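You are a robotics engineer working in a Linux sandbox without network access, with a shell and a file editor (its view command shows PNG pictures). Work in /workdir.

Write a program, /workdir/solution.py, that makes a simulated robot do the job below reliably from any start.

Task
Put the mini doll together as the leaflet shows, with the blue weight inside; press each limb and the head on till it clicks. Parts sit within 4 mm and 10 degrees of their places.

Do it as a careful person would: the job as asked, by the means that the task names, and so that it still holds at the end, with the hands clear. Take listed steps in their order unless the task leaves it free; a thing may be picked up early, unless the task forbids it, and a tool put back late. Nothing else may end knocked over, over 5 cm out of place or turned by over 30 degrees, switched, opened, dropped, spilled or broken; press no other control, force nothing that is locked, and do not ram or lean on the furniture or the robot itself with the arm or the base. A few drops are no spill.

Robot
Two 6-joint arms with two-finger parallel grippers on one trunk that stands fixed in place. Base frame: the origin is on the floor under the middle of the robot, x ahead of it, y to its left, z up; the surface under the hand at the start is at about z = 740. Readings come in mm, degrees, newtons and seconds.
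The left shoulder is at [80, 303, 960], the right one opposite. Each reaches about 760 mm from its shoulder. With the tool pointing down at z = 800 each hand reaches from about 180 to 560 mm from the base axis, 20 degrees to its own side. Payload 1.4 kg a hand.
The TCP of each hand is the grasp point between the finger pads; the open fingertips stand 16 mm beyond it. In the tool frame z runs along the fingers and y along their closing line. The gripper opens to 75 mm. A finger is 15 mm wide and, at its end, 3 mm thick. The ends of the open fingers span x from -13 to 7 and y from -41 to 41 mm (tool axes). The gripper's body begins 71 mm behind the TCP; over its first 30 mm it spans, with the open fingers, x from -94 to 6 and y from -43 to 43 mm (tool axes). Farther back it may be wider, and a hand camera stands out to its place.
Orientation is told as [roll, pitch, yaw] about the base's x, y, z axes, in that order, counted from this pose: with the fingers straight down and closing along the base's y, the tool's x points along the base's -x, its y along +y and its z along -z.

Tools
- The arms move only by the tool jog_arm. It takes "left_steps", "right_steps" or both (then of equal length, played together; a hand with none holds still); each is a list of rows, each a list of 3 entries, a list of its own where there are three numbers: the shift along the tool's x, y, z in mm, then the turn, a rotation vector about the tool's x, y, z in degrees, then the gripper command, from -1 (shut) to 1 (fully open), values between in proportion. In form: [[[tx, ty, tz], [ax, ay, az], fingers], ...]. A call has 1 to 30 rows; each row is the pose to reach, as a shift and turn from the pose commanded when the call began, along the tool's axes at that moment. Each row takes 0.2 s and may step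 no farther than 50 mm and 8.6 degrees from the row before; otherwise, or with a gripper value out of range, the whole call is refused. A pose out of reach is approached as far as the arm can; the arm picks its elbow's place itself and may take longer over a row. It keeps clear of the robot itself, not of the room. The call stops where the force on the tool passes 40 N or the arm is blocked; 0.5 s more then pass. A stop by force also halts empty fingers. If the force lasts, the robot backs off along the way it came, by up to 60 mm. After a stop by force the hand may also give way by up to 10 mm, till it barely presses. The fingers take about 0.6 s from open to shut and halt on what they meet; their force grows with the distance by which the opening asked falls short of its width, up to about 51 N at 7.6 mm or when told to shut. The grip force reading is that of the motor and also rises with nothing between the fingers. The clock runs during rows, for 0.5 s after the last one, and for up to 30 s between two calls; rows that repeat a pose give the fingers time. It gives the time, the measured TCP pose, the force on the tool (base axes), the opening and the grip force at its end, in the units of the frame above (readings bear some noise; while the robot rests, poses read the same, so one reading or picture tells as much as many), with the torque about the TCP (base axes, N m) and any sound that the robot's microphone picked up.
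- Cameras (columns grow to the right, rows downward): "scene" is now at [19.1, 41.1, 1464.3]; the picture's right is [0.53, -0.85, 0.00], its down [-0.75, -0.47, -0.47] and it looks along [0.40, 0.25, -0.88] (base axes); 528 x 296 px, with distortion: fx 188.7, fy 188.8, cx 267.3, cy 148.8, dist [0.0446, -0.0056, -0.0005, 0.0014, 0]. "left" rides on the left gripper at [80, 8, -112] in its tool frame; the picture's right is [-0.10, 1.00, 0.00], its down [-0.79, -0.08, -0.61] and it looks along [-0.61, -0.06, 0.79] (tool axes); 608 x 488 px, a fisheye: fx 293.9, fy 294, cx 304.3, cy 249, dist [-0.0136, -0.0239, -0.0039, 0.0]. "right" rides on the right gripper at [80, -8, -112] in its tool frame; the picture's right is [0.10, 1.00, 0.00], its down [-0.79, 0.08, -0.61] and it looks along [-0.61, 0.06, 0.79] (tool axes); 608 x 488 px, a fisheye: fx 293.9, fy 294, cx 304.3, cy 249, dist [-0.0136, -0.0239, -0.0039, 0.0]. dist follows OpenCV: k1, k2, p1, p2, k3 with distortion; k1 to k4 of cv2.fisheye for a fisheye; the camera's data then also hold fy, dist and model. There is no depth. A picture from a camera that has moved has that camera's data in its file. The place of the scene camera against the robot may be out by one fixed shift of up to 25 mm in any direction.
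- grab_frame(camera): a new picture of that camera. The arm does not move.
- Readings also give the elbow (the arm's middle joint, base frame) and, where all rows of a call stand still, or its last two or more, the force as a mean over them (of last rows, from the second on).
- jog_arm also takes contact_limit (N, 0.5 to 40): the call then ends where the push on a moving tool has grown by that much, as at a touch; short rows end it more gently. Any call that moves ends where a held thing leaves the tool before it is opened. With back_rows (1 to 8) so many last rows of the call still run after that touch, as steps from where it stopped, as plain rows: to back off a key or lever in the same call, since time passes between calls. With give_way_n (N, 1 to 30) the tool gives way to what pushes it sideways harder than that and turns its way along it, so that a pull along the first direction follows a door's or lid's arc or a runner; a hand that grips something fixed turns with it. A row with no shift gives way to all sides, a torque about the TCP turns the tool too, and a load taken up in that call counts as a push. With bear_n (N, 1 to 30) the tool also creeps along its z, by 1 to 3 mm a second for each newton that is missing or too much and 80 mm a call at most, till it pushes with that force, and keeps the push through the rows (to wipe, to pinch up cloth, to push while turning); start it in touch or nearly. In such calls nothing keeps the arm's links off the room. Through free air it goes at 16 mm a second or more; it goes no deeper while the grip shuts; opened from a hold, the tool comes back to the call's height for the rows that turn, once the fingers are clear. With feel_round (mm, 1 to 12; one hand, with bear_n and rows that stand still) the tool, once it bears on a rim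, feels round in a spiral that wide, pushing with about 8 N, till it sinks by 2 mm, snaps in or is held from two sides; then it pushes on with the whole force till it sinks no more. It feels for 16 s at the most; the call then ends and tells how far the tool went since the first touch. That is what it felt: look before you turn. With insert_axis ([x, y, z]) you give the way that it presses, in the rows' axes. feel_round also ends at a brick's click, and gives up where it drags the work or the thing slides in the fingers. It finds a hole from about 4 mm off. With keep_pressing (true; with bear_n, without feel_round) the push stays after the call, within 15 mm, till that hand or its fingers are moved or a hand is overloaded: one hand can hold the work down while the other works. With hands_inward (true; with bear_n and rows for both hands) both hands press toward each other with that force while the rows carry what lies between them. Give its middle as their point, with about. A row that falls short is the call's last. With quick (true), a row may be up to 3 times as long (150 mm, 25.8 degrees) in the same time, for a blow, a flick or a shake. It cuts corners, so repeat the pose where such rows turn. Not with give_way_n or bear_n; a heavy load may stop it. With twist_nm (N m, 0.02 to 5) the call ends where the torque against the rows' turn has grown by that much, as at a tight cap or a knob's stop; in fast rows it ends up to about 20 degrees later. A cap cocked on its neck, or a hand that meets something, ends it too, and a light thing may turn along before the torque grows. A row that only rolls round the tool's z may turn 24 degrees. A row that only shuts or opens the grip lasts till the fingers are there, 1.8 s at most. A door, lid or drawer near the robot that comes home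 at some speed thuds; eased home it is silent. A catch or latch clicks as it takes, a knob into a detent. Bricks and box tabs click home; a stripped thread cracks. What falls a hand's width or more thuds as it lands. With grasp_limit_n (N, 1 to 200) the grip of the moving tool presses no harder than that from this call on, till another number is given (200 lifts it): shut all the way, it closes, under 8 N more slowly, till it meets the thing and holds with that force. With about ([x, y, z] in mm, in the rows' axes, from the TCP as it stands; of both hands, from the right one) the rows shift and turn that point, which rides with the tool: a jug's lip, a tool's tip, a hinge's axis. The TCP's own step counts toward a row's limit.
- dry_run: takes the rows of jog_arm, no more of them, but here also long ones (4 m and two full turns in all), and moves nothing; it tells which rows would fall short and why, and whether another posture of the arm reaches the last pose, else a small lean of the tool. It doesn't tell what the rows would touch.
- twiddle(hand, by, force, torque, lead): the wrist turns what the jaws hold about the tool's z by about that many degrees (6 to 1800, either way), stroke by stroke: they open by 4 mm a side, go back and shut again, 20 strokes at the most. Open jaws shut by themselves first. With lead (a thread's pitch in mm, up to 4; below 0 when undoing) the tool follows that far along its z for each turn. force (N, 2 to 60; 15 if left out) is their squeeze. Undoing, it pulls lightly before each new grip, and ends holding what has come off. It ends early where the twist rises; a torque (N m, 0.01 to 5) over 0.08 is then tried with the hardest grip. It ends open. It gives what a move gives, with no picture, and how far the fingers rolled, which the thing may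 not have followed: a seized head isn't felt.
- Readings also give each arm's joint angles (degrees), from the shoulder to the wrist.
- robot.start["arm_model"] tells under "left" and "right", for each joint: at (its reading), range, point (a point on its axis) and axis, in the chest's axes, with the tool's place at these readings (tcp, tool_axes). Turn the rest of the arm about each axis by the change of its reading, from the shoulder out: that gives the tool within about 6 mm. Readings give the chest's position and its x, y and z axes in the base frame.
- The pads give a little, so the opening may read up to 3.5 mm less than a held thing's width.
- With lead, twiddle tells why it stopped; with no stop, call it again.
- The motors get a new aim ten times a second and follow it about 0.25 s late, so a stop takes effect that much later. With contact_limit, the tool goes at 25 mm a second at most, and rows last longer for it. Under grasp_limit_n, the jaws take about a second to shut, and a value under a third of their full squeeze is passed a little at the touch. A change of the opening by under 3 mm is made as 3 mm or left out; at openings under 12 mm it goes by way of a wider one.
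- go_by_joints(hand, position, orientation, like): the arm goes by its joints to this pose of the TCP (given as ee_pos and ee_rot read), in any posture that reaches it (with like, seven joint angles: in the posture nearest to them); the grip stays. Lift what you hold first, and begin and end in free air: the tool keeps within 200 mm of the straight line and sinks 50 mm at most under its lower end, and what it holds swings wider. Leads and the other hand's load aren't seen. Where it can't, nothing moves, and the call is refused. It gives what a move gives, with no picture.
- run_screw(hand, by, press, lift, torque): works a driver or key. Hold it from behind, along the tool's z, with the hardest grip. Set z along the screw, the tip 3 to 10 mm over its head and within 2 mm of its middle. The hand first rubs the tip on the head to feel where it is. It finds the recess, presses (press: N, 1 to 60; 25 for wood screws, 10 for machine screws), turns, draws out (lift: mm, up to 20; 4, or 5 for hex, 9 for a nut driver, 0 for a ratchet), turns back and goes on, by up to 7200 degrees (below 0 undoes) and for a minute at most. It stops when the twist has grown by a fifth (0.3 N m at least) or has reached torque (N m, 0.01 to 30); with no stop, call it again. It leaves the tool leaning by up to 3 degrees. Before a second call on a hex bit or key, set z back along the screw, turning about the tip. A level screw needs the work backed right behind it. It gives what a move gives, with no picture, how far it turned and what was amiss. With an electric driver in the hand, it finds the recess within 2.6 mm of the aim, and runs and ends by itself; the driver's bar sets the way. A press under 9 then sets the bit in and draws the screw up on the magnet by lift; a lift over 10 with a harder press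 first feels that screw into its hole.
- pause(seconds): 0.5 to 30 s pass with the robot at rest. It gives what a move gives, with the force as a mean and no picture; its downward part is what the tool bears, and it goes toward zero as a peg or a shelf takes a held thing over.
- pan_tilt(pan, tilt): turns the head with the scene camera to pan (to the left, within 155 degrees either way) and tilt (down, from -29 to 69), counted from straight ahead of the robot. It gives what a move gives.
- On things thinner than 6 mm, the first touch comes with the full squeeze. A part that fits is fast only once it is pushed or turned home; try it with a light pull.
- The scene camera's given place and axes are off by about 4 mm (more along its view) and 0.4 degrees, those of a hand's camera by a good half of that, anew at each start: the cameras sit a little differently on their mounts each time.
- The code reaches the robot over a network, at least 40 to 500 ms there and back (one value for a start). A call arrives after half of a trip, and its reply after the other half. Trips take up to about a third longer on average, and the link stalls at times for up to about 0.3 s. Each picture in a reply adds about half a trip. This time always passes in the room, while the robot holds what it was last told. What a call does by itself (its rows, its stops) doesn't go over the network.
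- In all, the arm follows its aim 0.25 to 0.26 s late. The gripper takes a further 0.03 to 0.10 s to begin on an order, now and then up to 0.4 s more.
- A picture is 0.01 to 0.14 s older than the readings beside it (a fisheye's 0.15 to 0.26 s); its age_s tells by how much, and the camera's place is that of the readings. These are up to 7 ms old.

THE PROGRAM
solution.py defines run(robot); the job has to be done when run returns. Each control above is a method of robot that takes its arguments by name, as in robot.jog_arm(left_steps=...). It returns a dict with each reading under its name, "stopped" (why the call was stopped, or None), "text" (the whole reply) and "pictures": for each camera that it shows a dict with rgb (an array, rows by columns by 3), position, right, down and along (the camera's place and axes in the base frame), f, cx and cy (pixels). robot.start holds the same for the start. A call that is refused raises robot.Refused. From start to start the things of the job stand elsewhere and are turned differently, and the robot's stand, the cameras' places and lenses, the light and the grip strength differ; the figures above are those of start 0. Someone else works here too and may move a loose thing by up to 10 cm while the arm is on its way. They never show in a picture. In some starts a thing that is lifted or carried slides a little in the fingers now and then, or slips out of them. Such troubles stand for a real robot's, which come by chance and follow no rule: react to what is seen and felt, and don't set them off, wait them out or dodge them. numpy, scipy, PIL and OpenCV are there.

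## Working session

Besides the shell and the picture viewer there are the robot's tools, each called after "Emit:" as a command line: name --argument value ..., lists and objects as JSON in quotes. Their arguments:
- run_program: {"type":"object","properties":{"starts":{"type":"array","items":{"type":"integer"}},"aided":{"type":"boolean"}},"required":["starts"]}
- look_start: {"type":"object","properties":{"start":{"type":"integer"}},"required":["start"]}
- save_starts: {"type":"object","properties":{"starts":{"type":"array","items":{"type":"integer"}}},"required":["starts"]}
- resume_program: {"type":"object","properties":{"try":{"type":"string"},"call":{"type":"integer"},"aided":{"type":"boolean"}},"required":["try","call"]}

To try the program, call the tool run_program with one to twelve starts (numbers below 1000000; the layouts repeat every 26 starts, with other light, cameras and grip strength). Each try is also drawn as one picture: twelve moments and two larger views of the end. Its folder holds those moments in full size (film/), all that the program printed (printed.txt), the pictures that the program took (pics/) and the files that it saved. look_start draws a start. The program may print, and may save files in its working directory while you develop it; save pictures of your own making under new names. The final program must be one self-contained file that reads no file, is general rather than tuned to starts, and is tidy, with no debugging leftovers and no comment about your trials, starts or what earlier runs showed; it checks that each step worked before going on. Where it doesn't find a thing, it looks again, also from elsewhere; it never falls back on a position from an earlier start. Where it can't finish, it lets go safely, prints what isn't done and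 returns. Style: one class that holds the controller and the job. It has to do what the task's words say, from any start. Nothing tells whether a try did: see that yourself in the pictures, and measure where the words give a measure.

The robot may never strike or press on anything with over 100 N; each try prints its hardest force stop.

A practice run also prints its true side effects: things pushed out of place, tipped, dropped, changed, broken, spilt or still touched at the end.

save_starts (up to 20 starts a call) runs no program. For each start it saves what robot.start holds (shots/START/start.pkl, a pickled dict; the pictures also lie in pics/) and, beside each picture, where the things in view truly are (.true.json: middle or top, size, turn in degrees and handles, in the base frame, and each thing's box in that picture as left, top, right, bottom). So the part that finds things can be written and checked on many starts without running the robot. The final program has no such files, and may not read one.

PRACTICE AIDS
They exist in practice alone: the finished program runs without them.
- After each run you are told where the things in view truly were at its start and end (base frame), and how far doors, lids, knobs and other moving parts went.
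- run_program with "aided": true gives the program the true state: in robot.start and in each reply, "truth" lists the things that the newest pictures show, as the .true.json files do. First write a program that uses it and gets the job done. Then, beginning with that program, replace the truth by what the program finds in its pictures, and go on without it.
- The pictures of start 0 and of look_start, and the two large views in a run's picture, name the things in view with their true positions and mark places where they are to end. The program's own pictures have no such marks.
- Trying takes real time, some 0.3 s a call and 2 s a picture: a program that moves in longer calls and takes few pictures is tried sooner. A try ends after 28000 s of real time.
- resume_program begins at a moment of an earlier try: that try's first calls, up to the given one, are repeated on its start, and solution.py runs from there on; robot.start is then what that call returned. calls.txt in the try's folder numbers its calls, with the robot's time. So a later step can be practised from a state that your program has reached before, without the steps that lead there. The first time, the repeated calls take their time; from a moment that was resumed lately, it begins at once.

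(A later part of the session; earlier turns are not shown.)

```bash
cd /workdir; cat src/b_models.py src/d_plan.py
```

```text
# ------------------------------------------------------- shapes of the parts
# The torso, head, weight and soother stand on their origin, with x to the doll's
# front. A limb has its origin in the mouth of its socket, x away from the torso.

SKIN, WHITE, HAIR, BLUE, TEAL, HOLE = range(1, 7)
VOXEL = 0.7


def smooth(rows, n):
    k = np.arange(len(rows))
    return PchipInterpolator(k, np.asarray(rows, float))(np.linspace(0, k[-1], n * k[-1] + 1))


def loft(centres, u, v, n):
    """Closed grid of points through rings with these centres and half axes."""
    a = np.arange(n)[:, None] * 2 * np.pi / n
    grid = centres[:, None] + (1 + (np.pi / n) ** 2 / 3) * (np.cos(a) * u[:, None] + np.sin(a) * v[:, None])
    ends = [centres[i] + (grid[i] - centres[i]) * 0.01 for i in (0, -1)]
    return np.concatenate([ends[0][None], grid, ends[1][None]])


def lathe(rows, n):
    """Rings about z from rows of z, half x[, half y[, centre x]]."""
    rows = np.asarray(rows, float).T
    zero = 0 * rows[0]
    return loft(np.c_[rows[3] if len(rows) > 3 else zero, zero, rows[0]],
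                np.c_[rows[1], zero, zero], np.c_[zero, rows[min(2, len(rows) - 1)], zero], n)


def egg(centre, radii, n=20):
    a = np.linspace(0.12, np.pi - 0.12, n // 2 + 1)
    return lathe(np.c_[-np.cos(a), np.sin(a)], n) * radii + centre


def stud(seat, radius):
    """A flat boss with its white peg."""
    rows = [(-10, radius), (-5, radius), (-2.5, radius), (-0.6, radius), (0, radius - 0.6),
            (0, 4.62), (2.4, 4.6), (4.8, 4.6), (7.1, 3.3)]
    return apply(seat @ turn(1, 90), lathe(rows, 28)), [SKIN] * 6 + [WHITE] * 4


HIP = {s: shift(24.55, 15.8 * s, 14.8) @ turn(2, 22.25 * s) for s in (1, -1)}
SHOULDER = {s: shift(2.94, 28.15 * s, 67.9) @ turn(2, 76.64 * s) for s in (1, -1)}


def torso_shape():
    nappy = smooth([(2, 22.83, 25.82), (9.9, 24.13, 27.95), (17.9, 24.79, 28.53),
                    (26.8, 25.75, 29.13), (35.68, 24.98, 28.96)], 3)
    chest = smooth([(35.98, 24.73, 28.31), (44.7, 24.11, 28.04), (55.6, 23.45, 27.19),
                    (66.5, 22.52, 26.55), (74.5, 21.98, 24.87), (80.4, 21.29, 22.99),
                    (85.4, 18.1, 18.48), (88.4, 16.29, 16.03)], 3)
    neck = [(91.4, 13.73, 13.73), (94.3, 13.73, 13.73), (95.3, 12.22, 12.22), (95.3, 11.13, 11.13)]
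    body = lathe(np.vstack([nappy, chest, neck]), 72)
    colours = [WHITE] * (len(nappy) + 1) + [SKIN] * (len(chest) + 3) + [HOLE]
    return ([(body, colours)] + [stud(seat, 12.24) for seat in HIP.values()]
            + [stud(seat, 10.26) for seat in SHOULDER.values()])


def leg_shape():
    rows = smooth([(0, 13.50, 13.62, 0), (6.90, 13.74, 13.82, 0), (14.71, 13.92, 13.83, -0.11),
                   (23.56, 13.63, 13.64, -0.14), (32.41, 12.20, 12.36, -0.80), (41.27, 11.16, 11.18, -2.11),
                   (49.19, 10.59, 10.64, -3), (57, 9.27, 9.35, -3.87), (64.91, 8.02, 8.02, -4.92),
                   (72.84, 7.09, 7.32, -5.84)], 4)
    shank = apply(turn(1, 90) @ turn(2, 180), lathe(np.vstack([(0, 4.80, 4.80, 0), rows]), 40))
    return [(shank, [HOLE] + [SKIN] * (len(rows) + 1)),
            (egg((74.51, 0, 3.28), (6.06, 8.77, 16.96), 56), SKIN),
            (egg((75.12, 0, 15.89), (2.97, 8.42, 3.89), 28), SKIN)]


def arm_shape(side):
    rows = smooth([(0, 0, 0, 10.65, 10.68, 0), (7.25, 0, 0, 10.73, 10.82, 0),
                   (14.49, -0.09, 0.04, 10.97, 10.87, 2), (21.74, 0.67, 0.07, 10.52, 10.46, 12),
                   (29.2, 3.01, 0.11, 10.12, 9.94, 40), (29.61, 6.16, 0.24, 9.83, 9.68, 68),
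                   (32.79, 18.63, 0.59, 8.42, 8.25, 78), (35.37, 27.95, 0.86, 7.46, 7.16, 80),
                   (36.46, 36.23, 1.29, 6.94, 6.67, 80), (36.36, 41.49, 1.44, 7.05, 8.04, 80)], 4)
    rows = np.vstack([(0, 0, 0, 4.8, 4.8, 0), rows])
    bend, zero = rows[:, 5] * RAD, 0 * rows[:, 0]
    limb = loft(rows[:, :3], np.c_[-np.sin(bend), np.cos(bend), zero] * rows[:, 3:4],
                np.c_[zero, zero, rows[:, 4]], 36)
    pieces = [(limb, [HOLE] + [SKIN] * len(rows)),
              (egg((36.41, 41.98, 1.39), (7.03, 8.98, 7.89)), SKIN),
              (egg((36.15, 48.15, 1.68), (5.22, 2.28, 9.05)), SKIN),
              (egg((31.09, 44.75, 2.11), (3.77, 2.57, 5.21)), SKIN)]
    return [(grid * [1, -side, 1], colour) for grid, colour in pieces]


def head_shape():
    ball = egg((0, 0, 0), (1, 1, 1), 72)
    x, y, z = np.moveaxis(ball, 2, 0)
    bulge = -0.16 * x * z - 0.55 * z * (1 - z * z) - 0.08 * x * y * y + 0.6 * z * y * y
    skull = ball * ((29.93, 27.18, 30.61) + bulge[..., None]) + (1.12, 0, 36.43)
    pieces = [(lathe(np.c_[[0, 4, 8, 12, 17], np.linspace(17.72, 18.6, 5)], 48), SKIN), (skull, HAIR),
              (egg((9.14, 0, 22.37), (20.44, 22.37, 20.6), 48), SKIN),
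              (egg((17.79, 0, 10.72), (6.76, 8.56, 8.96), 24), SKIN),
              (egg((28.52, 0, 27.36), (5.27, 4.53, 3.39), 16), SKIN),
              (egg((32.08, 0, 17.85), (2.96, 4.81, 2.63), 16), SKIN)]
    for s in (1, -1):
        pieces += [(egg((16.36, 10.66 * s, 21.24), (11.3, 10.26, 11.69), 24), SKIN),
                   (egg((0, 27 * s, 29.83), (4.78, 3.17, 7.06), 24), SKIN)]
    return pieces


def weight_shape():
    return [(lathe([(0, 9.4)] + [(z, 10.35) for z in np.linspace(1, 79.9, 21)] + [(80.9, 9.4)], 36), BLUE)]


def soother_shape():
    rows = [(0, 9.9), (0.6, 10.5), (2.3, 10.5), (2.9, 9.9), (3.1, 5.8), (8, 5.8), (13.6, 5.7), (15, 4.3)]
    return [(lathe(rows, 48), TEAL)]


def mesh_edges(grid, colours):
    """Per edge: middle, the normals and colours of its two faces, length, way across it."""
    beside = np.roll(grid, -1, 1)
    normal = unit(np.cross(beside[1:] - grid[:-1], grid[1:] - beside[:-1]))
    centre = (grid[1:] + grid[:-1] + beside[1:] + beside[:-1]) / 4
    normal *= np.sign(((centre - centre.mean((0, 1))) * normal).sum())
    along = [(grid[1:] + grid[:-1]) / 2, np.roll(normal, 1, 1), normal, colours, colours,
             norm(grid[1:] - grid[:-1]), centre - np.roll(centre, 1, 1)]
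    around = [(grid + beside)[1:-1] / 2, normal[:-1], normal[1:], colours[:-1], colours[1:],
              norm(beside - grid)[1:-1], centre[1:] - centre[:-1]]
    return [np.concatenate([x.reshape(-1, *x.shape[2:]) for x in pair]) for pair in zip(along, around)]


def fill_voxels(model, grid, colours):
    points, labels = [], []
    closed = np.concatenate([grid, grid[:, :1]], 1)
    for a, b, colour in zip(closed, closed[1:], colours[:, 0]):
        band = np.linspace(a, b, int(norm(b - a).max() / VOXEL * 2) + 2)
        steps = int(norm(np.diff(band, axis=1)).max() / VOXEL * 2) + 2
        points.append(np.linspace(band[:, :-1], band[:, 1:], steps).reshape(-1, 3))
        labels.append(np.full(len(points[-1]), colour))
    index = ((np.concatenate(points) - model.corner) / VOXEL).astype(int)
    low, high = index.min(0) - 1, index.max(0) + 2
    piece = np.zeros(high - low, np.uint8)
    piece[tuple((index - low).T)] = np.concatenate(labels)
    piece[ndimage.binary_fill_holes(piece > 0) & (piece == 0)] = np.bincount(colours.ravel()).argmax()
    room = model.voxels[tuple(map(slice, low, high))]
    room[room == 0] = piece[room == 0]


def build_model(pieces, balls):
    """Edges for the outline, voxels for what a part hides, balls for keeping clear of it."""
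    pieces = [(grid, np.broadcast_to(np.reshape(colour, (-1, 1)), (len(grid) - 1, grid.shape[1])))
              for grid, colour in pieces]
    columns = [np.concatenate(c) for c in zip(*[mesh_edges(*piece) for piece in pieces])]
    model = Record(**dict(zip(("point", "normal1", "normal2", "colour1", "colour2", "length", "across"), columns)))
    low, high = model.point.min(0), model.point.max(0)
    model.middle, model.corner = (low + high) / 2, low - 3
    model.radius = norm(model.point - model.middle).max() + 1
    model.voxels = np.zeros(np.ceil((high - low + 6) / VOXEL).astype(int), np.uint8)
    for piece in pieces:
        fill_voxels(model, *piece)
    model.balls = np.array(balls, float)
    solid = model.voxels > 0
    shell = np.random.default_rng(0).permutation(np.argwhere(solid & ~ndimage.binary_erosion(solid)))[:3500]
    model.cloud, model.cloud_colour = model.corner + VOXEL * (shell + 0.5), model.voxels[tuple(shell.T)]
    model.cloud_normal = -unit(np.stack(np.gradient(ndimage.gaussian_filter(solid * 1.0, 1.5)), -1)[tuple(shell.T)])
    model.hull = model.point[ConvexHull(model.point).vertices]
    model.colour = {BLUE: BLUE, TEAL: TEAL}.get(model.colour1[0], SKIN)
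    return model


def build_models():
    pegs = [(*apply(seat, (2, 0, 0)), 6) for seat in (*HIP.values(), *SHOULDER.values())]
    models = {
        "torso": build_model(torso_shape(), [(0, y, z, r) for y in (-4, 4) for z, r in
                                             ((14, 25), (30, 26), (50, 24), (68, 22))] + [(0, 0, 85, 16)] + pegs),
        "leg": build_model(leg_shape(), [(6, 0, 0, 14), (21, 0, 0, 14), (36, 0, -1, 12), (49, 0, -3, 11),
                                         (61, 0, -4, 9), (73, 0, -4, 9), (74, 0, 11, 9)]),
        "head": build_model(head_shape(), [(1, 0, 36, 31), (0, 0, 8, 19), (16, 0, 20, 19)]),
        "weight": build_model(weight_shape(), [(0, 0, z, 11.5) for z in np.linspace(7, 74, 6)]),
        "soother": build_model(soother_shape(), [(0, 0, 2, 10), (0, 0, 10, 5)])}
    head = models["head"]
    head.cloud_colour[head.cloud @ [-0.62, 0, 0.78] < 24] = SKIN
    for name, s in SIDE.items():
        models[name + " arm"] = build_model(arm_shape(s), [
            (5, 0, 0, 11), (16, 0, 0, 11), (28, -3 * s, 0, 10.5), (32, -16 * s, 0, 9),
            (35, -29 * s, 1, 8), (36, -42 * s, 1, 9)])
    return models


ROUND = ("weight", "soother")
REST = {"torso": np.eye(4), "head": np.eye(4), "weight": np.eye(4), "soother": np.eye(4), "leg": shift(0, 0, 13.6),
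        **{name + " arm": shift(0, 0, 12.4) @ turn(1, 3.5) @ turn(0, 3.4 * s) for name, s in SIDE.items()}}


def ways_to_lie(kind, model, any_way):
    """Poses on a floor at z = 0, turned all round: as the part usually lies, or in any way."""
    if not any_way:
        return turn(2, np.arange(0, 360, 360 if kind in ROUND else 10)) @ REST[kind]
    if kind in ROUND:
        tilted = turn(1, [0, 60, 90, 120, 180])
    elif kind[-3:] in ("leg", "arm"):
        tilted = turn(0, np.arange(0, 360, 30))
    else:
        tilted = np.array([turn(1, tilt) @ turn(2, spin) for tilt in (0, 45, 90, 135, 180)
                           for spin in range(0, 360, 30 if tilt % 180 else 360)])
    tilted = shift(0, 0, -apply(tilted, model.hull)[..., 2].min(1)) @ tilted
    return (turn(2, np.arange(0, 360, 15))[:, None] @ tilted).reshape(-1, 4, 4)


# ------------------------------------------------------ room, grasps and jobs

MAP_CORNER, MAP_CELL = np.array([-100.0, -900.0]), 10.0
MAP = np.dstack([np.moveaxis(np.indices((120, 180)), 0, 2) * MAP_CELL + MAP_CORNER, np.full((120, 180), TABLE)])
TALL = TABLE + 275      # whatever stands on the table and is no part is taken to reach so high


def map_room(shots, balls):
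    """From pictures with their cameras' poses: distances to the edge of the bare table and to tall things."""
    votes = np.zeros((2,) + MAP.shape[:2])
    for camera, view in shots:
        points, things = apply(inverse(camera), MAP), moved_balls(inverse(camera), balls)
        uv = project(view, points)
        hidden = (norm(things[:, :3]) ** 2 - (unit(points) @ things[:, :3].T) ** 2 < (things[:, 3] + 10) ** 2).any(-1)
        hidden |= (box_gap(camera[:3, 3] + (MAP - camera[:3, 3]) * (1 - 110 / (camera[2, 3] - TABLE)), STAND) < 20)
        weight = in_picture(view, uv, 4) * ~hidden * (1 - sample(view.dark, uv)) * (400 / norm(points)) ** 3
        votes += weight * (np.array([sample(view.ground, uv), sample(view.green, uv)]) - 0.5)
    under = (norm(MAP[..., None, :2] - balls[:, :2]) < balls[:, 3] + 25).any(-1)
    flat, bare = (ndimage.binary_closing((v > 0.02) | under, iterations=2) for v in votes)
    flat = ndimage.binary_opening(flat, iterations=2)
    top = np.zeros(flat.shape, np.uint8)
    if flat.any():
        cv2.fillConvexPoly(top, cv2.convexHull(np.argwhere(flat)[:, ::-1].astype(np.int32)), 1)
    tall = ndimage.binary_opening((top > 0) & ~flat & (votes[0] < 0), iterations=4)
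    tall = ndimage.binary_dilation(tall, iterations=8, mask=~flat)
    tall[-1, -1] = True
    return Record(edge=ndimage.distance_transform_edt(bare) * MAP_CELL - 5, flat=flat,
                  tall=ndimage.distance_transform_edt(~tall) * MAP_CELL - 5)


def on_map(field, points):
    index = np.moveaxis((points[..., :2] - MAP_CORNER) / MAP_CELL, -1, 0)
    return ndimage.map_coordinates(field, index.reshape(2, -1), order=1, mode="nearest").reshape(index.shape[1:])


def box_gap(points, box):
    return norm(np.maximum(np.maximum(box[0] - points, points - box[1]), 0))


def ball_gaps(balls, others, from_above=False):
    """Least gap between each set of balls and each of the others; from above, also on the way down."""
    balls, others = balls.astype(np.float32), others.astype(np.float32)
    x, y, z = (balls[..., k, None] - others[:, k] for k in range(3))
    z = np.maximum(z, 0) if from_above else z
    return (np.sqrt(x * x + y * y + z * z) - balls[..., 3:]).min(-2) - others[:, 3]


TILTS = np.r_[-32:41:8, 44:65:4, 72]
# For each kind: the opening, the point of the tool that takes it, how near the fingertips may come to
# the table, and lines through it that can be pinched (point, direction, whether it can be pressed on so).
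HOLDS = {
    "torso": (OPEN, (-2, 0, 0), 3, [((0, 0, z), (0, 0, 1), True) for z in (44, 52, 60)]),
    "head": (OPEN, (0, 0, 6), 3, [((1, 0, 38), (0, 0, 1), True)]),
    "weight": (48, (1, 0, 9), 3, [((0, 0, 73), (0, 0, 1), True), ((0, 0, 42), (0, 0, 1), False)]),
    "soother": (32, (2, 0, 10), 4.5, [((0, 0, 10), (0, 0, 1), True)]),
    "leg": (50, (1, 0, 9), 3, [((44, 0, -2.4), (1, 0, 0), True), ((51, 0, -3.2), (1, 0, 0), True),
                               ((18, 0, 0), (1, 0, 0), False), ((63, 0, -4.5), (1, 0, 0), False)]),
    **{name + " arm": (42, (1, 0, 9), 3, [((x, 0, 0), (1, 0, 0), True) for x in (12, 15)] + [
        ((x, -y * s, 0.8), (0.2, -0.98 * s, 0), False) for x, y in ((33, 20), (36, 36))]) for name, s in SIDE.items()}}


def grasps_of(kind, model, lying):
    """Tool poses, in its own frame, that take a part which lies so on the table; their costs; which are firm.

    For the sake of reach there are also makeshift grasps, askew or with the very tips.
    """
    opening, pinch, floor, lines = HOLDS[kind]
    tools, cost, firm = [], [], []
    for point, direction, is_firm in lines:
        direction = lying[:3, :3] @ direction
        if abs(direction[2]) < 0.7 and kind != "head":
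            headings, skews = azimuth(direction) + np.array([0, 180]), (0, -15, 15)
        elif kind in ROUND + ("head",):
            headings, skews = azimuth(lying[:3, 0]) + np.arange(0, 360, 15), (0,)
        else:
            headings, skews = azimuth(lying[:3, 1 if kind == "torso" else 2]) + np.array([0, 180]), (0, -12, 12, 90)
        for skew in skews:
            for tips in (0, 3.5):
                makeshift = (abs(skew) > 12) + (tips > 0)
                tilts = np.repeat(TILTS[TILTS > (30 if tips else -90)], len(headings))
                tools.append(tool_pose(apply(lying, point) + 0.5 * tips * UP, tilts, np.resize(headings + skew, len(tilts)))
                             @ shift(-np.array(pinch) - tips * UP))
                cost.append(0.3 * ((tilts - 24) / 40) ** 2 + 0.4 * makeshift + 0.15 * (not is_firm))
                firm.append(np.full(len(tilts), is_firm and not makeshift))
    tools, balls = np.concatenate(tools), hand_balls(opening)
    heights = apply(tools, balls[:, :3])[..., 2] - balls[:, 3] - TABLE
    lift = np.maximum(floor - heights[:, :FINGERS].min(1), 0)
    tools = inverse(lying) @ raised(tools, lift)
    free = (heights[:, FINGERS:].min(1) + lift > 4.5) & (ball_gaps(moved_balls(tools, balls), model.balls).min(1) > 1.5)
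    return Record(tools=tools[free], cost=np.concatenate(cost)[free], firm=np.concatenate(firm)[free])


def tilt_of(tools):
    """How far the fingers lean from straight down; above 0 where the camera is underneath."""
    return np.arctan2(-tools[..., 2, 0], -tools[..., 2, 2]) / RAD


SPINS = turn(2, np.arange(0, 360, 15))
NECK = 95.3
RUN_UP = 24
MOUTH = shift(35.6, 0, 17.9) @ turn(1, 90)
ON_NECK = shift(0, 0, 88.0)


def lane_of(job, tools):
    """Tool poses at the seat and, where the part comes from the side, at the start of its way in."""
    return shift(np.outer([0] if job.out[2] else [0, job.entry + RUN_UP], job.out))[:, None] @ tools


def list_jobs():
    """The leaflet's steps. Seats are in the torso's frame, and out is the way by which a part leaves its seat.

    Samples are typical tool poses and holds those of the hand that steadies the torso; tilts are the
    least and the best for the hand that brings the part.
    """
    def above(z):
        return tool_pose((0, 0, z), np.array([[8], [32]]), np.arange(0, 360, 60)).reshape(-1, 4, 4)

    def limb(kind, seat, side, rank, point, tilts):
        holds = tool_pose(np.array([(0, 0, z) for z in (44, 52, 60)])[:, None, None], np.array([[56], [62]]),
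                          side * np.array([79, 85, 90, 96])).reshape(-1, 4, 4) @ shift(2, 0, -5)
        return Record(kind=kind, rank=rank, seats=seat[None], out=seat[:3, 0], entry=7.1, tilts=tilts, holds=holds,
                      samples=seat @ tool_pose(point, np.array([44, 48]), 180))

    jobs = [Record(kind="weight", rank=0, seats=raised(SPINS, 24), out=UP, entry=NECK - 24, tilts=(-20, 16), holds=None,
                   samples=above(125))]
    jobs += [limb("leg", HIP[s], s, 1, (53, 0, 5.5), (42, 56)) for s in (1, -1)]
    jobs += [limb(name + " arm", SHOULDER[s], s, 2, (20, 0, 7), (42, 50)) for name, s in SIDE.items()]
    jobs += [Record(kind="head", rank=3, seats=ON_NECK[None], out=UP, entry=7.3, tilts=(-20, 16), holds=None,
                    samples=above(135)),
             Record(kind="soother", rank=4, seats=ON_NECK @ MOUTH @ SPINS, out=np.array([1.0, 0, 0]), entry=0,
                    tilts=(-90, 60), holds=None, samples=tool_pose((52, 0, 114), 66, np.array([160, 180, 200])))]
    return jobs
```

```bash
cd /workdir; cat src/c_vision.py
```

```text
# -------------------------------------------------------------------- vision

FOCAL = 294.0      # misfits are counted in pixels of a hand camera
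GRID = 56          # a patch is compared with a part on so many cells squared
CELLS = np.stack(np.divmod(np.arange(GRID * GRID), GRID), 1)


def soft(x):
    return 1 / (1 + np.exp(-np.clip(x, -30, 30)))


def table_colour(rgb):
    """Median colour of the green table top, or None where too little of it shows."""
    small = cv2.blur(rgb, (5, 5))[::3, ::3].astype(float)
    green = (small[..., 1] > 1.05 * small[..., [0, 2]].max(2)) & (small[..., 1] > 50)
    if green.sum() < 500:
        return None
    return np.median(small[green] / small[green][:, 1:2], 0) * np.median(small[green][:, 1])


def camera_pose(picture):
    z = unit(picture["along"])
    x = unit(np.cross(picture["down"], z))
    pose = shift(picture["position"])
    pose[:3, :3] = np.c_[x, np.cross(z, x), z]
    return pose


def make_view(picture, table):
    """Lens data and, for each colour of the parts, how much each pixel looks like it."""
    view = Record(focal=np.array([picture["f"], picture["fy"]]), centre=np.array([picture["cx"], picture["cy"]]),
                  lens=[*picture["dist"][3::-1], 1], rgb=picture["rgb"])
    image = (picture["rgb"] * (np.array([0.84, 1, 0.84]) * table[1] / table)).astype(np.float32)
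    r, g, b = cv2.split(image)
    view.tone = cv2.merge([0.12 * (r + g + b), r - g, 0.5 * (g - b)])
    r, g, b = cv2.split(cv2.GaussianBlur(image, (0, 0), 0.7))
    red, blue = np.log((r + 4) / (g + 4)), np.log((b + 4) / (g + 4))
    light = (r + g + b) / np.float32(2.68 * table[1])
    skin = np.maximum(soft((red - 0.27) / 0.04) * soft((-blue - 0.14) / 0.05),
                      soft((red - 0.1) / 0.05) * soft((1 - light) / 0.1) * soft((-blue - 0.05) / 0.05))
    grey = soft((0.2 - red) / 0.04) * soft((red + 0.095) / 0.02) * soft((blue + 0.28) / 0.05)
    view.like = {
        SKIN: skin, HAIR: skin,
        WHITE: grey * soft((light - 0.45) / 0.08) * soft((0.12 - blue) / 0.04),
        BLUE: soft((blue - 0.03) / 0.035) * soft((-red - 0.14) / 0.04),
        TEAL: soft((-red - 0.3) / 0.035) * soft((blue + 0.2) / 0.04) * soft((0.1 - blue) / 0.04),
        HOLE: np.clip(0.3 - 0.9 * np.log(light + 0.02), 0, 3) * soft((red - 0.1) / 0.05)}
    view.green = (soft((-red - 0.06) / 0.025) * soft((-blue - 0.04) / 0.03) * soft((red + 0.36) / 0.03)
                  * soft((light - 0.13) / 0.03))
    view.ground = np.maximum(view.green, soft((red - 0.05) / 0.015) * soft((blue - 0.01) / 0.02))
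    shade = np.log(image[..., 0] + 10)
    view.rough = np.minimum(np.abs(shade - cv2.medianBlur(shade, 3)), 0.08)
    view.dark = grey * soft((0.62 - light) / 0.06)
    view.black = grey * soft((0.42 - light) / 0.05)
    return view


def project(view, p):
    """Pixels of points in the camera frame."""
    r = norm(p[..., :2])[..., None] + 1e-9
    t = np.arctan2(r, p[..., 2:])
    return view.centre + view.focal * p[..., :2] / r * np.where(t < 1.45, t * np.polyval(view.lens, t * t), 9)


def rays_of(view, uv):
    """Unit rays in the camera frame through these pixels."""
    xy = (uv - view.centre) / view.focal
    t = r = norm(xy)[..., None] + 1e-9
    for _ in range(6):
        t = r / np.polyval(view.lens, t * t)
    return np.concatenate([xy / r * np.sin(t), np.cos(t)], -1)


def in_picture(view, uv, border=1):
    inside = ((uv > border) & (uv < np.array(view.green.shape[::-1]) - 1 - border)).all(-1)
    return inside & (norm(uv - view.centre) < 301 - border)


def sample(image, uv):
    if uv.ndim == 2:
        return sample(image, uv[:, None])[:, 0]
    uv = uv.astype(np.float32)
    return cv2.remap(image, uv[..., 0], uv[..., 1], cv2.INTER_LINEAR)


def cast_on_model(model, pose, rays):
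    """Distance and colour of what the camera's rays first hit of a part."""
    eye, rays = inverse(pose)[:3, 3], rays @ pose[:3, :3]
    distance, colour = np.full(len(rays), np.inf), np.zeros(len(rays), np.uint8)
    middle = rays @ (model.middle - eye)
    near = np.flatnonzero(norm(model.middle - eye) ** 2 - middle ** 2 < model.radius ** 2)
    if len(near):
        t = middle[near, None] + np.arange(-model.radius, model.radius, 1.2)
        index = ((eye - model.corner + t[..., None] * rays[near, None]) / VOXEL).astype(int)
        index = np.clip(index, 0, np.array(model.voxels.shape) - 1)
        hits = model.voxels[index[..., 0], index[..., 1], index[..., 2]] * (t > 0)
        first = np.arange(len(near)), (hits > 0).argmax(1)
        colour[near] = hits[first]
        distance[near] = np.where(hits[first] > 0, t[first], np.inf)
    return distance, colour


def cast_on_hulls(hulls, rays):
    """Distance at which the camera's rays first enter one of these convex bodies."""
    distance = np.full(len(rays), np.inf)
    for planes in hulls:
        slope = rays @ planes[:, :3].T + 1e-12
        t = -planes[:, 3] / slope
        enter, leave = np.where(slope < 0, t, -np.inf).max(1), np.where(slope > 0, t, np.inf).min(1)
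        distance = np.where((enter < leave) & (enter > 0), np.minimum(distance, enter), distance)
    return distance


def doubled(point, outward, length, colour):
    """Which outline points have another edge just outside them, closer than the voxels can tell."""
    sight, depth = unit(point), norm(point)[:, None]
    out, along = (depth * way @ sight.T for way in (outward, np.cross(outward, sight)))
    return ((out > 0.15) & (out < 1.6) & (np.abs(along) < 0.6 * length) & (outward @ outward.T > 0.8)
            & (colour[:, None] == colour)).any(1)


def outline(view, model, pose, around):
    """The points of a part's outline and markings that should show at this pose."""
    sight = model.point - inverse(pose)[:3, 3]
    facing1, facing2 = (sight * model.normal1).sum(1), (sight * model.normal2).sum(1)
    marking = (model.colour1 != model.colour2) & (facing1 < 0) & (facing2 < 0)
    k = np.flatnonzero(((facing1 * facing2 < 0) | marking) & (model.length > 0.15))
    facing1, facing2, marking, sight = facing1[k], facing2[k], marking[k], unit(sight[k])
    colour1, colour2, across = model.colour1[k], model.colour2[k], model.across[k]

    tangent = unit(np.cross(across, model.normal1[k] + model.normal2[k]))
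    sideways = np.cross(tangent, sight)
    sideways *= np.sign((sideways * across).sum(1) * np.where((colour1 == WHITE) | (colour2 == HOLE), -1, 1))[:, None]
    outward = np.abs(facing2)[:, None] * model.normal1[k] + np.abs(facing1)[:, None] * model.normal2[k]
    outward = unit(np.where(marking[:, None], sideways, outward))
    hole = (colour1 == HOLE) | (colour2 == HOLE)
    colour = np.where(marking, np.where(hole, HOLE, SKIN), np.where(facing1 < 0, colour1, colour2))
    length = model.length[k] * np.abs((tangent * np.cross(outward, sight)).sum(1))

    point, outward = apply(pose, model.point[k]), outward @ pose[:3, :3].T
    depth, rays = norm(point), unit(point + 1.3 * outward)
    distance, behind = np.full(len(k), np.inf), np.zeros(len(k), int)
    for other, place in [(model, pose)] + around.parts + [(m, pose @ p) for m, p in around.riders]:
        d, c = cast_on_model(other, place, rays)
        behind, distance = np.where(d < distance, c, behind), np.minimum(distance, d)
    alike = (behind == colour) | (np.isin(behind, (SKIN, HAIR, HOLE)) & np.isin(colour, (SKIN, HAIR)))
    swap = (colour == WHITE) & (behind == SKIN)
    colour, behind = np.where(swap, SKIN, colour), np.where(swap, WHITE, behind)
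    outward[swap] *= -1
    frontal = -np.maximum(facing1, facing2) / depth > 0.25
    shows = np.where(marking, (distance > depth - 5) & ((behind == WHITE) | hole) & frontal,
                     (distance > depth - 1.5) & ~alike)
    shows &= (cast_on_hulls(around.hulls, rays) > depth) & in_picture(view, project(view, point), 6)
    shows[shows] = ~doubled(point[shows], outward[shows], length[shows], colour[shows])
    by_hand = cast_on_hulls([planes - [0, 0, 0, 5] for planes in around.hulls], rays[shows]) < depth[shows] + 8
    return Record(local=model.point[k][shows], point=point[shows], outward=outward[shows], colour=colour[shows],
                  behind=behind[shows], length=np.minimum(length * FOCAL / depth, 4)[shows], by_hand=by_hand)


def find_edges(view, line, reach):
    """Seeks the edge within so many pixels of each outline point; notes its plane and how sure it is."""
    sight = unit(line.point)
    steps = np.arange(-reach - 5, reach + 5.01, 0.5)
    uv = project(view, sight[:, None] + steps[:, None] * line.outward[:, None] / FOCAL)
    like = np.zeros(uv.shape[:2], np.float32)
    for colour in np.unique(line.colour):
        like[line.colour == colour] = sample(view.like[colour], uv[line.colour == colour])
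    tone, inside = sample(view.tone, uv), in_picture(view, uv)
    rows, j = np.arange(len(sight)), np.arange(8, len(steps) - 8)

    def mean(values, first, last):
        return sum(values[:, j + t] for t in range(first, last + 1)) / (last - first + 1)

    change = mean(tone, -4, -2) - mean(tone, 2, 4)
    within = mean(like, -6, -3)
    score = np.maximum(np.clip(within - mean(like, 3, 6), 0, 1) * norm(change) / (norm(change) + 10),
                       np.clip(within, 0, 1) * 0.5 * soft((norm(change) - 9) / 2)) * inside[:, j - 8] * inside[:, j + 8]
    best = (score * np.exp(-0.5 * (steps[j] / (reach + 1)) ** 2)).argmax(1)
    slope = np.einsum("ijk,ik->ij", tone[:, :-2] - tone[:, 2:], unit(change[rows, best]))
    window = j[best, None] + np.arange(-3, 4)
    window = window[rows, slope[rows[:, None], window - 1].argmax(1), None] + np.arange(-3, 4)
    slope = slope[rows[:, None], window - 1]
    slope = np.clip(slope - 0.4 * slope.max(1, keepdims=True), 0, None) + 1e-9
    line.offset = (slope * steps[window]).sum(1) / slope.sum(1)
    line.plane = line.outward - line.offset[:, None] / FOCAL * sight
    finger = np.where((line.behind == WHITE)[:, None], sample(view.black, uv), sample(view.dark, uv))
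    line.clear = 1 - line.by_hand * mean(finger, 3, 8)[rows, best]
    line.sure = np.clip((score[rows, best] * line.clear - 0.15) / 0.3, 0, 1)


def fit_part(view, model, expected, spread, around, start=None, reaches=(8, 5, 3, 2, 2)):
    """Pose in the camera frame at which a part's outline lies on the picture's edges.

    Twists are taken about the part's middle. Besides the pose, the result holds what
    the picture alone says there (information, gradient) and the share that matches.
    """
    pose = expected if start is None else start
    prior = np.linalg.inv(spread)
    anchor = apply(expected, model.middle)
    for reach in reaches:
        line = outline(view, model, pose, around)
        if len(line.point) < 8:
            return Record(pose=pose, match=0.0, shown=0.0, matched=0.0, oddness=0.0)
        find_edges(view, line, reach)
        scale = max(0.4, reach / 4)
        for power in (1, 1.5, 1.5, None):
            point, middle = apply(pose, line.local), apply(pose, model.middle)
            slope = FOCAL / norm(point)[:, None] * line.plane
            misfit = (slope * point).sum(1)
            slope = np.c_[slope, np.cross(point - middle, slope) * RAD]
            weight = line.sure * line.length / (1 + (misfit / scale) ** 2) ** (power or 1.5)
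            weight /= 6 * scale ** 2 * (1 + (150 / norm(point)) ** 2)
            information, gradient = slope.T @ (slope * weight[:, None]), slope.T @ (weight * misfit)
            away = twist_about(anchor, pose @ inverse(expected))
            if power:
                pose = about(middle, -np.linalg.solve(information + prior, gradient + prior @ away)) @ pose
    shown = (line.length * np.maximum(line.clear, 0.3)).sum()
    matched = (line.sure * line.length * np.exp(-misfit ** 2 / (2 + (120 / norm(point)) ** 2))).sum()
    return Record(pose=pose, information=information, gradient=gradient, shown=shown, matched=matched,
                  match=matched / (shown + 1e-9), oddness=away @ prior @ away)


def patches(view, colour, taken):
    """The free patches of a colour that the table mostly surrounds, each sampled on a grid about its centre."""
    labels = ndimage.label((view.like[colour] > 0.5) & ~taken)[0]
    whites = ndimage.label(ndimage.binary_opening((view.like[WHITE] > 0.5) & ~taken, np.ones((3, 3))))[0]
    for k in np.flatnonzero(np.bincount(labels.ravel())[1:] > (200 if colour == SKIN else 50)) + 1:
        own = labels == k
        away, size = cv2.distanceTransform((~own).astype(np.uint8), cv2.DIST_L2, 3), np.sqrt(own.sum())
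        if view.ground[(away > 2) & (away < 6)].mean() < 0.4:
            continue
        white = np.isin(whites, np.setdiff1d(whites[away < 0.3 * size], whites[away > 0.8 * size]))
        own |= np.isin(labels, np.setdiff1d(labels[ndimage.binary_dilation(white, iterations=2)],
                                            labels[away > 0.8 * size]))
        own = ndimage.binary_fill_holes(own | white) & ~white
        patch = Record(cell=size / 16, centre=np.argwhere(own).mean(0)[::-1])
        uv = patch.centre + patch.cell * (CELLS + 0.5 - GRID / 2)
        own, white, patch.rough = (sample(cv2.GaussianBlur(x.astype(np.float32), (0, 0), 0.5 * patch.cell), uv)
                                   for x in (own, white, view.rough))
        cover = np.minimum(3, 1 / (own + white + 1e-6))
        patch.own, patch.white, patch.inner = own * cover, white * cover, own > 0.98
        yield patch


def likeness(view, model, poses, patch):
    """How well the part at these poses looks like the patch, and how far in pixels it is off centre."""
    points = apply(poses, model.cloud)
    index = np.clip((project(view, points) - patch.centre) / patch.cell + GRID / 2, 0, GRID - 1).astype(int)
    facing = (points * (model.cloud_normal @ np.swapaxes(poses[:, :3, :3], 1, 2))).sum(2) < 0
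    index = (index[..., 0] * GRID + index[..., 1]) * facing
    order, rows = np.argsort(-norm(points), 1), np.arange(len(poses))[:, None]
    drawn = np.zeros((len(poses), GRID * GRID), np.uint8)
    drawn[rows, index[rows, order]] = model.cloud_colour[order]
    drawn[:, 0] = 0
    white = drawn == WHITE
    own = (drawn > 0) & ~white
    both = (drawn > 0) @ (patch.own + patch.white) + own @ patch.own + white @ patch.white
    score = both / ((drawn > 0).sum(1) + patch.own.sum() + patch.white.sum())
    if patch.inner.sum() > 20:
        rough, hair = patch.rough[patch.inner], drawn[:, patch.inner] == HAIR
        score += 0.04 * unit(hair - hair.mean(1, keepdims=True)) @ unit(rough - rough.mean())
    return score, patch.cell * (patch.own @ CELLS / patch.own.sum() - own @ CELLS / (own.sum(1)[:, None] + 1e-9))


def guess_poses(view, camera, model, ways, patch):
    """Poses in the camera frame at which a part that lies on the table in these ways covers the patch."""
    middles, uv = apply(ways, model.middle), np.tile(patch.centre, (len(ways), 1))
    for _ in range(2):
        rays = rays_of(view, uv) @ camera[:3, :3].T
        reach = (TABLE + middles[:, 2:] - camera[2, 3]) / np.minimum(rays[:, 2:], -0.1)
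        poses = inverse(camera) @ shift(camera[:3, 3] + reach * rays - middles) @ ways
        score, miss = likeness(view, model, poses, patch)
        uv = uv + miss
    return poses, score


def identify(view, camera, model, ways, patch, around, tries):
    """The best fit of a part to the patch, if it lies in one of these ways."""
    poses, scores = guess_poses(view, camera, model, ways, patch)
    best = Record(merit=0.0)
    for _ in range(tries):
        k = scores.argmax()
        if scores[k] < 0.72:
            break
        middle, up = apply(poses[k], model.middle), camera[2, :3]
        spread = np.diag([3.0] * 3 + [4.0] * 3) ** 2
        spread[:3, :3] += 0.06 ** 2 * np.outer(middle, middle)
        spread[3:, 3:] += 10 ** 2 * np.outer(up, up)
        fit = fit_part(view, model, poses[k], spread, around, reaches=(6, 4, 3, 2))
        fit.likeness = likeness(view, model, fit.pose[None], patch)[0][0]
        fit.merit = fit.likeness + 0.4 * (fit.match - 1) - 0.004 * fit.oddness
        best = fit if fit.merit > best.merit else best
        scores[(poses[:, :3, :3] * poses[k, :3, :3]).sum((1, 2)) > 2.7] = 0
    return best
```

```bash
cd /workdir/dev; cat t47.py; echo ------; cat t42.py; echo -----; cat off.py; echo ----; cat fake.py; cat q.sh p.sh ed.py
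```

```text
from off import *
from scipy.optimize import least_squares
def fk(name,q,x,nm,q0):
    d=x[:6]; M=pose_of(x[9:15]); T=forward(name,q+d)
    ref={'start':q0,'ahead':np.array([0,10,90,80,90,0.])}[nm.split('-')[0]]
    dd=d*([0,0,0,1,0,0] if nm.endswith('-4') else [0,0,0,1,1,1] if nm.endswith('-w') else 1)
    return shift(x[6:9]+forward(name,ref)[:3,3]-forward(name,ref+dd)[:3,3])@T@M
for run in sys.argv[1:]:
    data=pickle.load(open('/workdir/tmp/cal_%s.pkl'%run,'rb')); n=int(run.split('start')[1])
    st=pickle.load(open('/workdir/shots/%d/start.pkl'%n,'rb'))
    for i,name in enumerate(SIDE):
        D=[d for d in data if d[0]==i]; m0=state(run,8).hands[i].mount; q0=np.delete(st[name+'_joint angles'],2); print(run,name,q0)
        for nm in ('start-4','start-w','start-all','ahead-4','ahead-w'):
            sd=np.r_[[1.]*3,[5]*3,[1.]*3,[1.6]*3,[.25]*3]
            def res(z):
                x=z*sd; r=np.array([twist_about(C[:3,3],fk(name,q,x,nm,q0)@m0@inverse(C)) for _,k,q,C,m in D])
                return np.r_[(r/np.r_[[2]*3,[.5]*3]).ravel(),z]
            o=least_squares(res,np.zeros(15),loss='soft_l1',max_nfev=12); z=o.x; x=z*sd
            print('   ',nm,'cost %.1f'%o.cost,x[:6],x[6:9])
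------
from off import *
for run in ['036_start%d'%n for n in (0,1,4,8,16,24)]+['035_start10']:
    n=int(run.split('start')[1]); T=truth(n)
    Ps=sorted(glob.glob(rundir(run)+'/dbg/P*.pkl'))
    for f in (Ps[0],Ps[2],Ps[-1]):
        s=state(run,os.path.basename(f)[:-4])
        e=[min((s.where(p)[:3,3]-P[:3,3] for k,P in T if k==p.kind),key=norm) for p in s.known() if p.parent is None and p is not s.torso]
        print(run,f[-9:-4],np.median(e,0) if e else '',*[h.offsets for h in s.hands],np.sqrt(np.diag(s.covariance))[:6])
-----
"""offline access to logged states and pictures"""
import sys,glob,pickle,cv2,numpy as np,os
src=''.join(open(f).read() for f in sorted(glob.glob('/workdir/src/[a-w]_*.py')))+open('/workdir/src/x_dev.py').read()
exec(compile(src,'all','exec'),globals())
_M=None
def blank():
    global _M
    s=Trial.__new__(Trial); s.robot=Record(n=0)
    if _M is None: _M=build_models()
    s.models=_M; return s
def rundir(run): return sorted(glob.glob('/workdir/runs/%s*'%run))[0]
def state(run,name):
    s=blank(); f=glob.glob(rundir(run)+'/**/%s.pkl'%(name if isinstance(name,str) else '%04d'%name),recursive=True)[0]
    s.load(open(f,'rb').read()); return s
def pic(run,n):
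    p=pickle.load(open(glob.glob(rundir(run)+'/**/%04d.pic'%n,recursive=True)[0],'rb')); p['rgb']=cv2.imdecode(p['rgb'],1); return p
def both(run,n):
    s=state(run,n); p=pic(run,n); h=s.hands[p['hand']=='right']; v=make_view(p,h.table); v.hand=h; return s,v
def overlay(s,v,fits,k=3,reach=3):
    im=cv2.resize((255*(v.rgb/255.)**.7).astype(np.uint8),None,fx=k,fy=k,interpolation=cv2.INTER_CUBIC); pts=[]
    for p,pose in fits:
        l=outline(v,p.model,pose,s.surroundings(v,p))
        if len(l.point)<3: continue
        find_edges(v,l,reach); uvs=project(v,l.point); pts.append(uvs)
        for uv,q,o in zip(uvs,l.sure,l.offset):
            cv2.circle(im,tuple(np.round(uv*k+(k-1)/2).astype(int).tolist()),1,(80,80,255) if q<.3 else (0,255,0) if abs(o)<1 else (255,0,0),-1)
    if not pts: return cv2.resize(im,(600,600))[...,::-1].copy()
    pts=np.vstack(pts); c=(pts.min(0)+pts.max(0))/2; r=max((pts.max(0)-pts.min(0)).max()/2+12,30)
    return cv2.resize(cv2.getRectSubPix(im,(int(2*r*k),)*2,tuple((c*k).tolist())),(600,600),interpolation=cv2.INTER_AREA)[...,::-1].copy()
def sheet(ims,names=None,n=3,f='/workdir/tmp/a.png'):
    for im,t in zip(ims,names or []): cv2.putText(im,t,(5,20),0,.6,(0,255,255),2)
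    while len(ims)%n: ims.append(ims[0]*0)
    cv2.imwrite(f,np.vstack([np.hstack(ims[i:i+n]) for i in range(0,len(ims),n)]))
LAY=pickle.load(open('/workdir/tmp/layouts.pkl','rb'))
def truth(n): return [true_pose(t) for t in LAY[n%26] if 'shirt' not in t['name'] and 'leaf' not in t['name']]
def reading(name,q,opening=75.):
    tool=forward(name,q); r=tool@DOWN
    return {name+'_ee_pos':tool[:3,3],name+'_ee_rot':np.array([np.arctan2(r[2,1],r[2,2]),-np.arcsin(r[2,0]),np.arctan2(r[1,0],r[0,0])])/RAD,name+'_grip_width':opening,name+'_contact_force':[0,0,0]}
def survey_replies(n):
    d='/workdir/runs/%s_start%d'%('025' if n<12 else '026' if n<24 else '027',n); out=[]
    for f in sorted(glob.glob(d+'/dbg/*.pic')):
        st=pickle.loads(pickle.loads(open(f[:-4]+'.pkl','rb').read())[1]); p=pickle.load(open(f,'rb')); p['rgb']=cv2.imdecode(p['rgb'],1)
        r={'pictures':{p['hand']:p},'hand':p['hand'],'name':f[-8:-4],'mounts':[h.mount for h in st['hands']]}
        for h in st['hands']: r.update(reading(h.name,h.q,h.opening))
        out.append(r)
    return out
def maker(first,cls=None):
    """a DollMaker that starts at these readings"""
    blank(); globals()['build_models']=lambda:_M
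    start=dict(first,pictures={})
    for name,m in zip(SIDE,first['mounts']):
        c=shift(first[name+'_ee_pos'])@turn(2,first[name+'_ee_rot'][2])@turn(1,first[name+'_ee_rot'][1])@turn(0,first[name+'_ee_rot'][0])@DOWN@m
        start['pictures'][name]=dict(position=c[:3,3],along=c[:3,2],down=c[:3,1])
    return (cls or DollMaker)(Record(start=start))
----
from off import *
import time,traceback
class Fake(DollMaker):
    def setup(s,n,seed=0):
        s.room,poses=pickle.load(open('/workdir/tmp/room%d.pkl'%n,'rb')); s.log=[]; s.n=n; s.film=[]; s.random=np.random.default_rng(seed); s.calls=0; s.looks=0
        T=truth(n); d=np.median([min((p[:3,3]-P[:3,3] for k,P in T),key=norm) for p in poses if p is not None],0)*(1,1,0)
        for p,P in zip(s.parts,poses):
            if P is None: P=shift(d)@max((Q for k,Q in T if k==p.kind),key=lambda Q:min(norm(Q[:3,3]+d-x[:3,3]) for x in poses if x is not None))
            P=shift(P[0,3],P[1,3],TABLE)@turn(2,azimuth(P[:3,0]))@REST[p.kind]; s.assume(p,None,P,1,1)
        for h in s.hands: h.q=s.joints_for(h,s.home(h)); h.command=forward(h.name,h.q); h.parked=True; h.adrift=False; h.band*=0; h.view=Record(focal=np.array([294., 294]), centre=np.array([304., 246]), lens=[0, -.0039, -.0239, -.0136, 1], green=np.zeros((488, 608)))
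    def survey(s): pass
    def refresh_map(s): pass
    def put_on_table(s,part):
        P=s.where(part)
        if (P@inverse(REST[part.kind]))[2,2]>.9: part.pose=shift(P[0,3],P[1,3],TABLE)@turn(2,azimuth(P[:3,0]))@REST[part.kind]
    def look(s,hand,*w,**k):
        s.looks+=1
        for p in s.parts: p.fit=Record(good=True)
        return True
    def follow(s,hand,path,learn=True,extra=0):
        s.calls+=1; m=joint_margin(path).min()
        if m<0: s.log.append('LIMIT%.0f'%m)
        hand.q=path[-1].copy(); hand.command=forward(hand.name,hand.q); hand.opening=hand.asked or hand.opening; return True
    def play(s,plans,**o): s.clicked=True; return True
    def watch(s,plan,t=0):
        s.looks+=2
        if plan.part is s.soother and s.offset(plan)[0]<1: s.clicked=True
    def strain(s,*a): return np.zeros(6)
    def set_grip(s,hand,o,**k): hand.opening=o or max(hand.asked-26,8); hand.asked=o; return True
    def shot(s): s.film.append(([(p.kind,moved_balls(s.where(p),p.model.balls)) for p in s.known()],[s.body(h,s.where(h),h.opening) for h in s.hands],s.log[-1]))
    def pick(s,hand,part,grasp):
        s.log.append('%s:%s(%d)'%(hand.name[0].upper(),part.kind.replace('left ','l').replace('right ','r'),round(float(tilt_of(s.where(part)@grasp))))); super().pick(hand,part,grasp); s.shot()
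    def put_down(s,hand,part,st):
        s.log[-1]+='>%d,%d,%d'%(st[0,3],st[1,3],azimuth(st[:3,0])); super().put_down(hand,part,st); s.shot()
    def engage(s,plan):
        super().engage(plan); s.log[-1]+='*%d%s'%(tilt_of(s.where(plan.hand)),'' if len(plan.watchers)>1 else ' NOOBS'); s.shot()
        g=ball_gaps(*[s.body(h,s.where(h),h.opening) for h in s.hands]).min()
        if g<10: s.log.append('ARMS%.0f'%g)
    def route(s,hand,goal):
        path=super().route(hand,goal); c=s.clearance(hand,path).min()
        if c<3:
            cs=s.clearance(hand,path); k=cs.argmin(); b=s.body(hand,forward(hand.name,path[k]),hand.opening if s.held(hand) else hand.asked); room,parts=s.gaps(b,s.family(s.held(hand)) if s.held(hand) else ()); o=s.other(hand)
            s.log.append('CLOSE%.0f[%s %d/%d room%.0f %s%.0f arms%.0f]'%(c,hand.name[0],k,len(path),room,s.parts[parts.argmin()].kind,parts.min(),ball_gaps(b,s.body(o,s.where(o),o.opening)).min()))
        return path
def draw(s):
    ims=[]
    for parts,hands,name in s.film:
        r=s.room; im=cv2.resize(np.dstack([(r.tall<0)*155,(r.edge>0)*60+r.flat*30,r.flat*(r.edge<=0)*100]).astype(np.uint8)[10:95,45:145],None,fx=4,fy=4,interpolation=0)
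        def circ(b,c,t): 
            for x,y,z,q in b: cv2.circle(im,(int((y+455)*.4),int((x+5)*.4)),int(q*.4),c,t)
        for k,b in parts: circ(b,{'weight':(255,100,0),'soother':(255,255,0),'torso':(255,255,255),'head':(50,80,160)}.get(k,(120,160,255)),-1)
        for b in hands: circ(b[::2],(160,160,160),1)
        ims.append(im[::-1,::-1].copy())
    sheet(ims,[f[2] for f in s.film],n=5)
def job(n,seed=0,show=False):
    s=maker(survey_replies(0)[0],Fake); s.setup(n,seed); t=time.time()
    try:
        for i in range(24):
            if not s.jobs: break
            plan=s.prepare()
            if plan: s.assemble(plan)
    except Setback as e:
        s.log.append('SETBACK %s'%e)
        if show: traceback.print_exc()
    print('%2d %3.0fs moves %d left %d |'%(n,time.time()-t,sum('>' in l for l in s.log),len(s.jobs)),' '.join(s.log),flush=True)
    if show: draw(s); print(s.calls,s.looks)
    return s
def j2(n): job(n%26,n//26)
if __name__=='__main__':
    if len(sys.argv)==2: job(int(sys.argv[1])%26,int(sys.argv[1])//26,True)
    else:
        from multiprocessing import Pool
        Pool(2).map(j2,[int(a) for a in sys.argv[1:]] or range(26),1)
#!/bin/sh
# q.sh RUN: the main events of every start of a run
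for d in /workdir/runs/$1*; do echo "== $d"; sed '/^Traceback/,$d' $d/printed.txt | grep -v -e ' look ' -e ' read ' -e ' settle ' -e 'heard: snap' -e ' picked ' -e ' put ' -e ' PUT ' -e ' HOLD' -e ' JOB '| sed 's/  */ /g; s/\.[0-9]*//g' | cut -c1-150 | tr '\n' ';' | sed 's/ at \[[^]]*\]//g'; echo; done
#!/bin/sh
# p.sh RUN [all]: the printed log without traceback, and without successful looks unless asked
f=$(ls -d /workdir/runs/$1* | head -1)/printed.txt
if [ -z "$2" ]; then sed '/^Traceback/,$d' $f | grep -v 'look [a-z]* True' | cut -c1-190; else sed '/^Traceback/,$d' $f | sed -n "/^#$2 /,/^#$3 /p" | cut -c1-170; fi
def sub(f,a,b,c=1):
    f='/workdir/src/'+f; s=open(f).read(); assert s.count(a)>=1,(f,a); assert c==0 or s.count(a)==c,(f,a,s.count(a)); open(f,'w').write(s.replace(a,b))
def cut(f,a,b,new):
    """replace from the start of a up to (not including) b"""
    f='/workdir/src/'+f; s=open(f).read(); i=s.index(a); j=s.index(b,i+1) if b else len(s); open(f,'w').write(s[:i]+new+s[j:])
```

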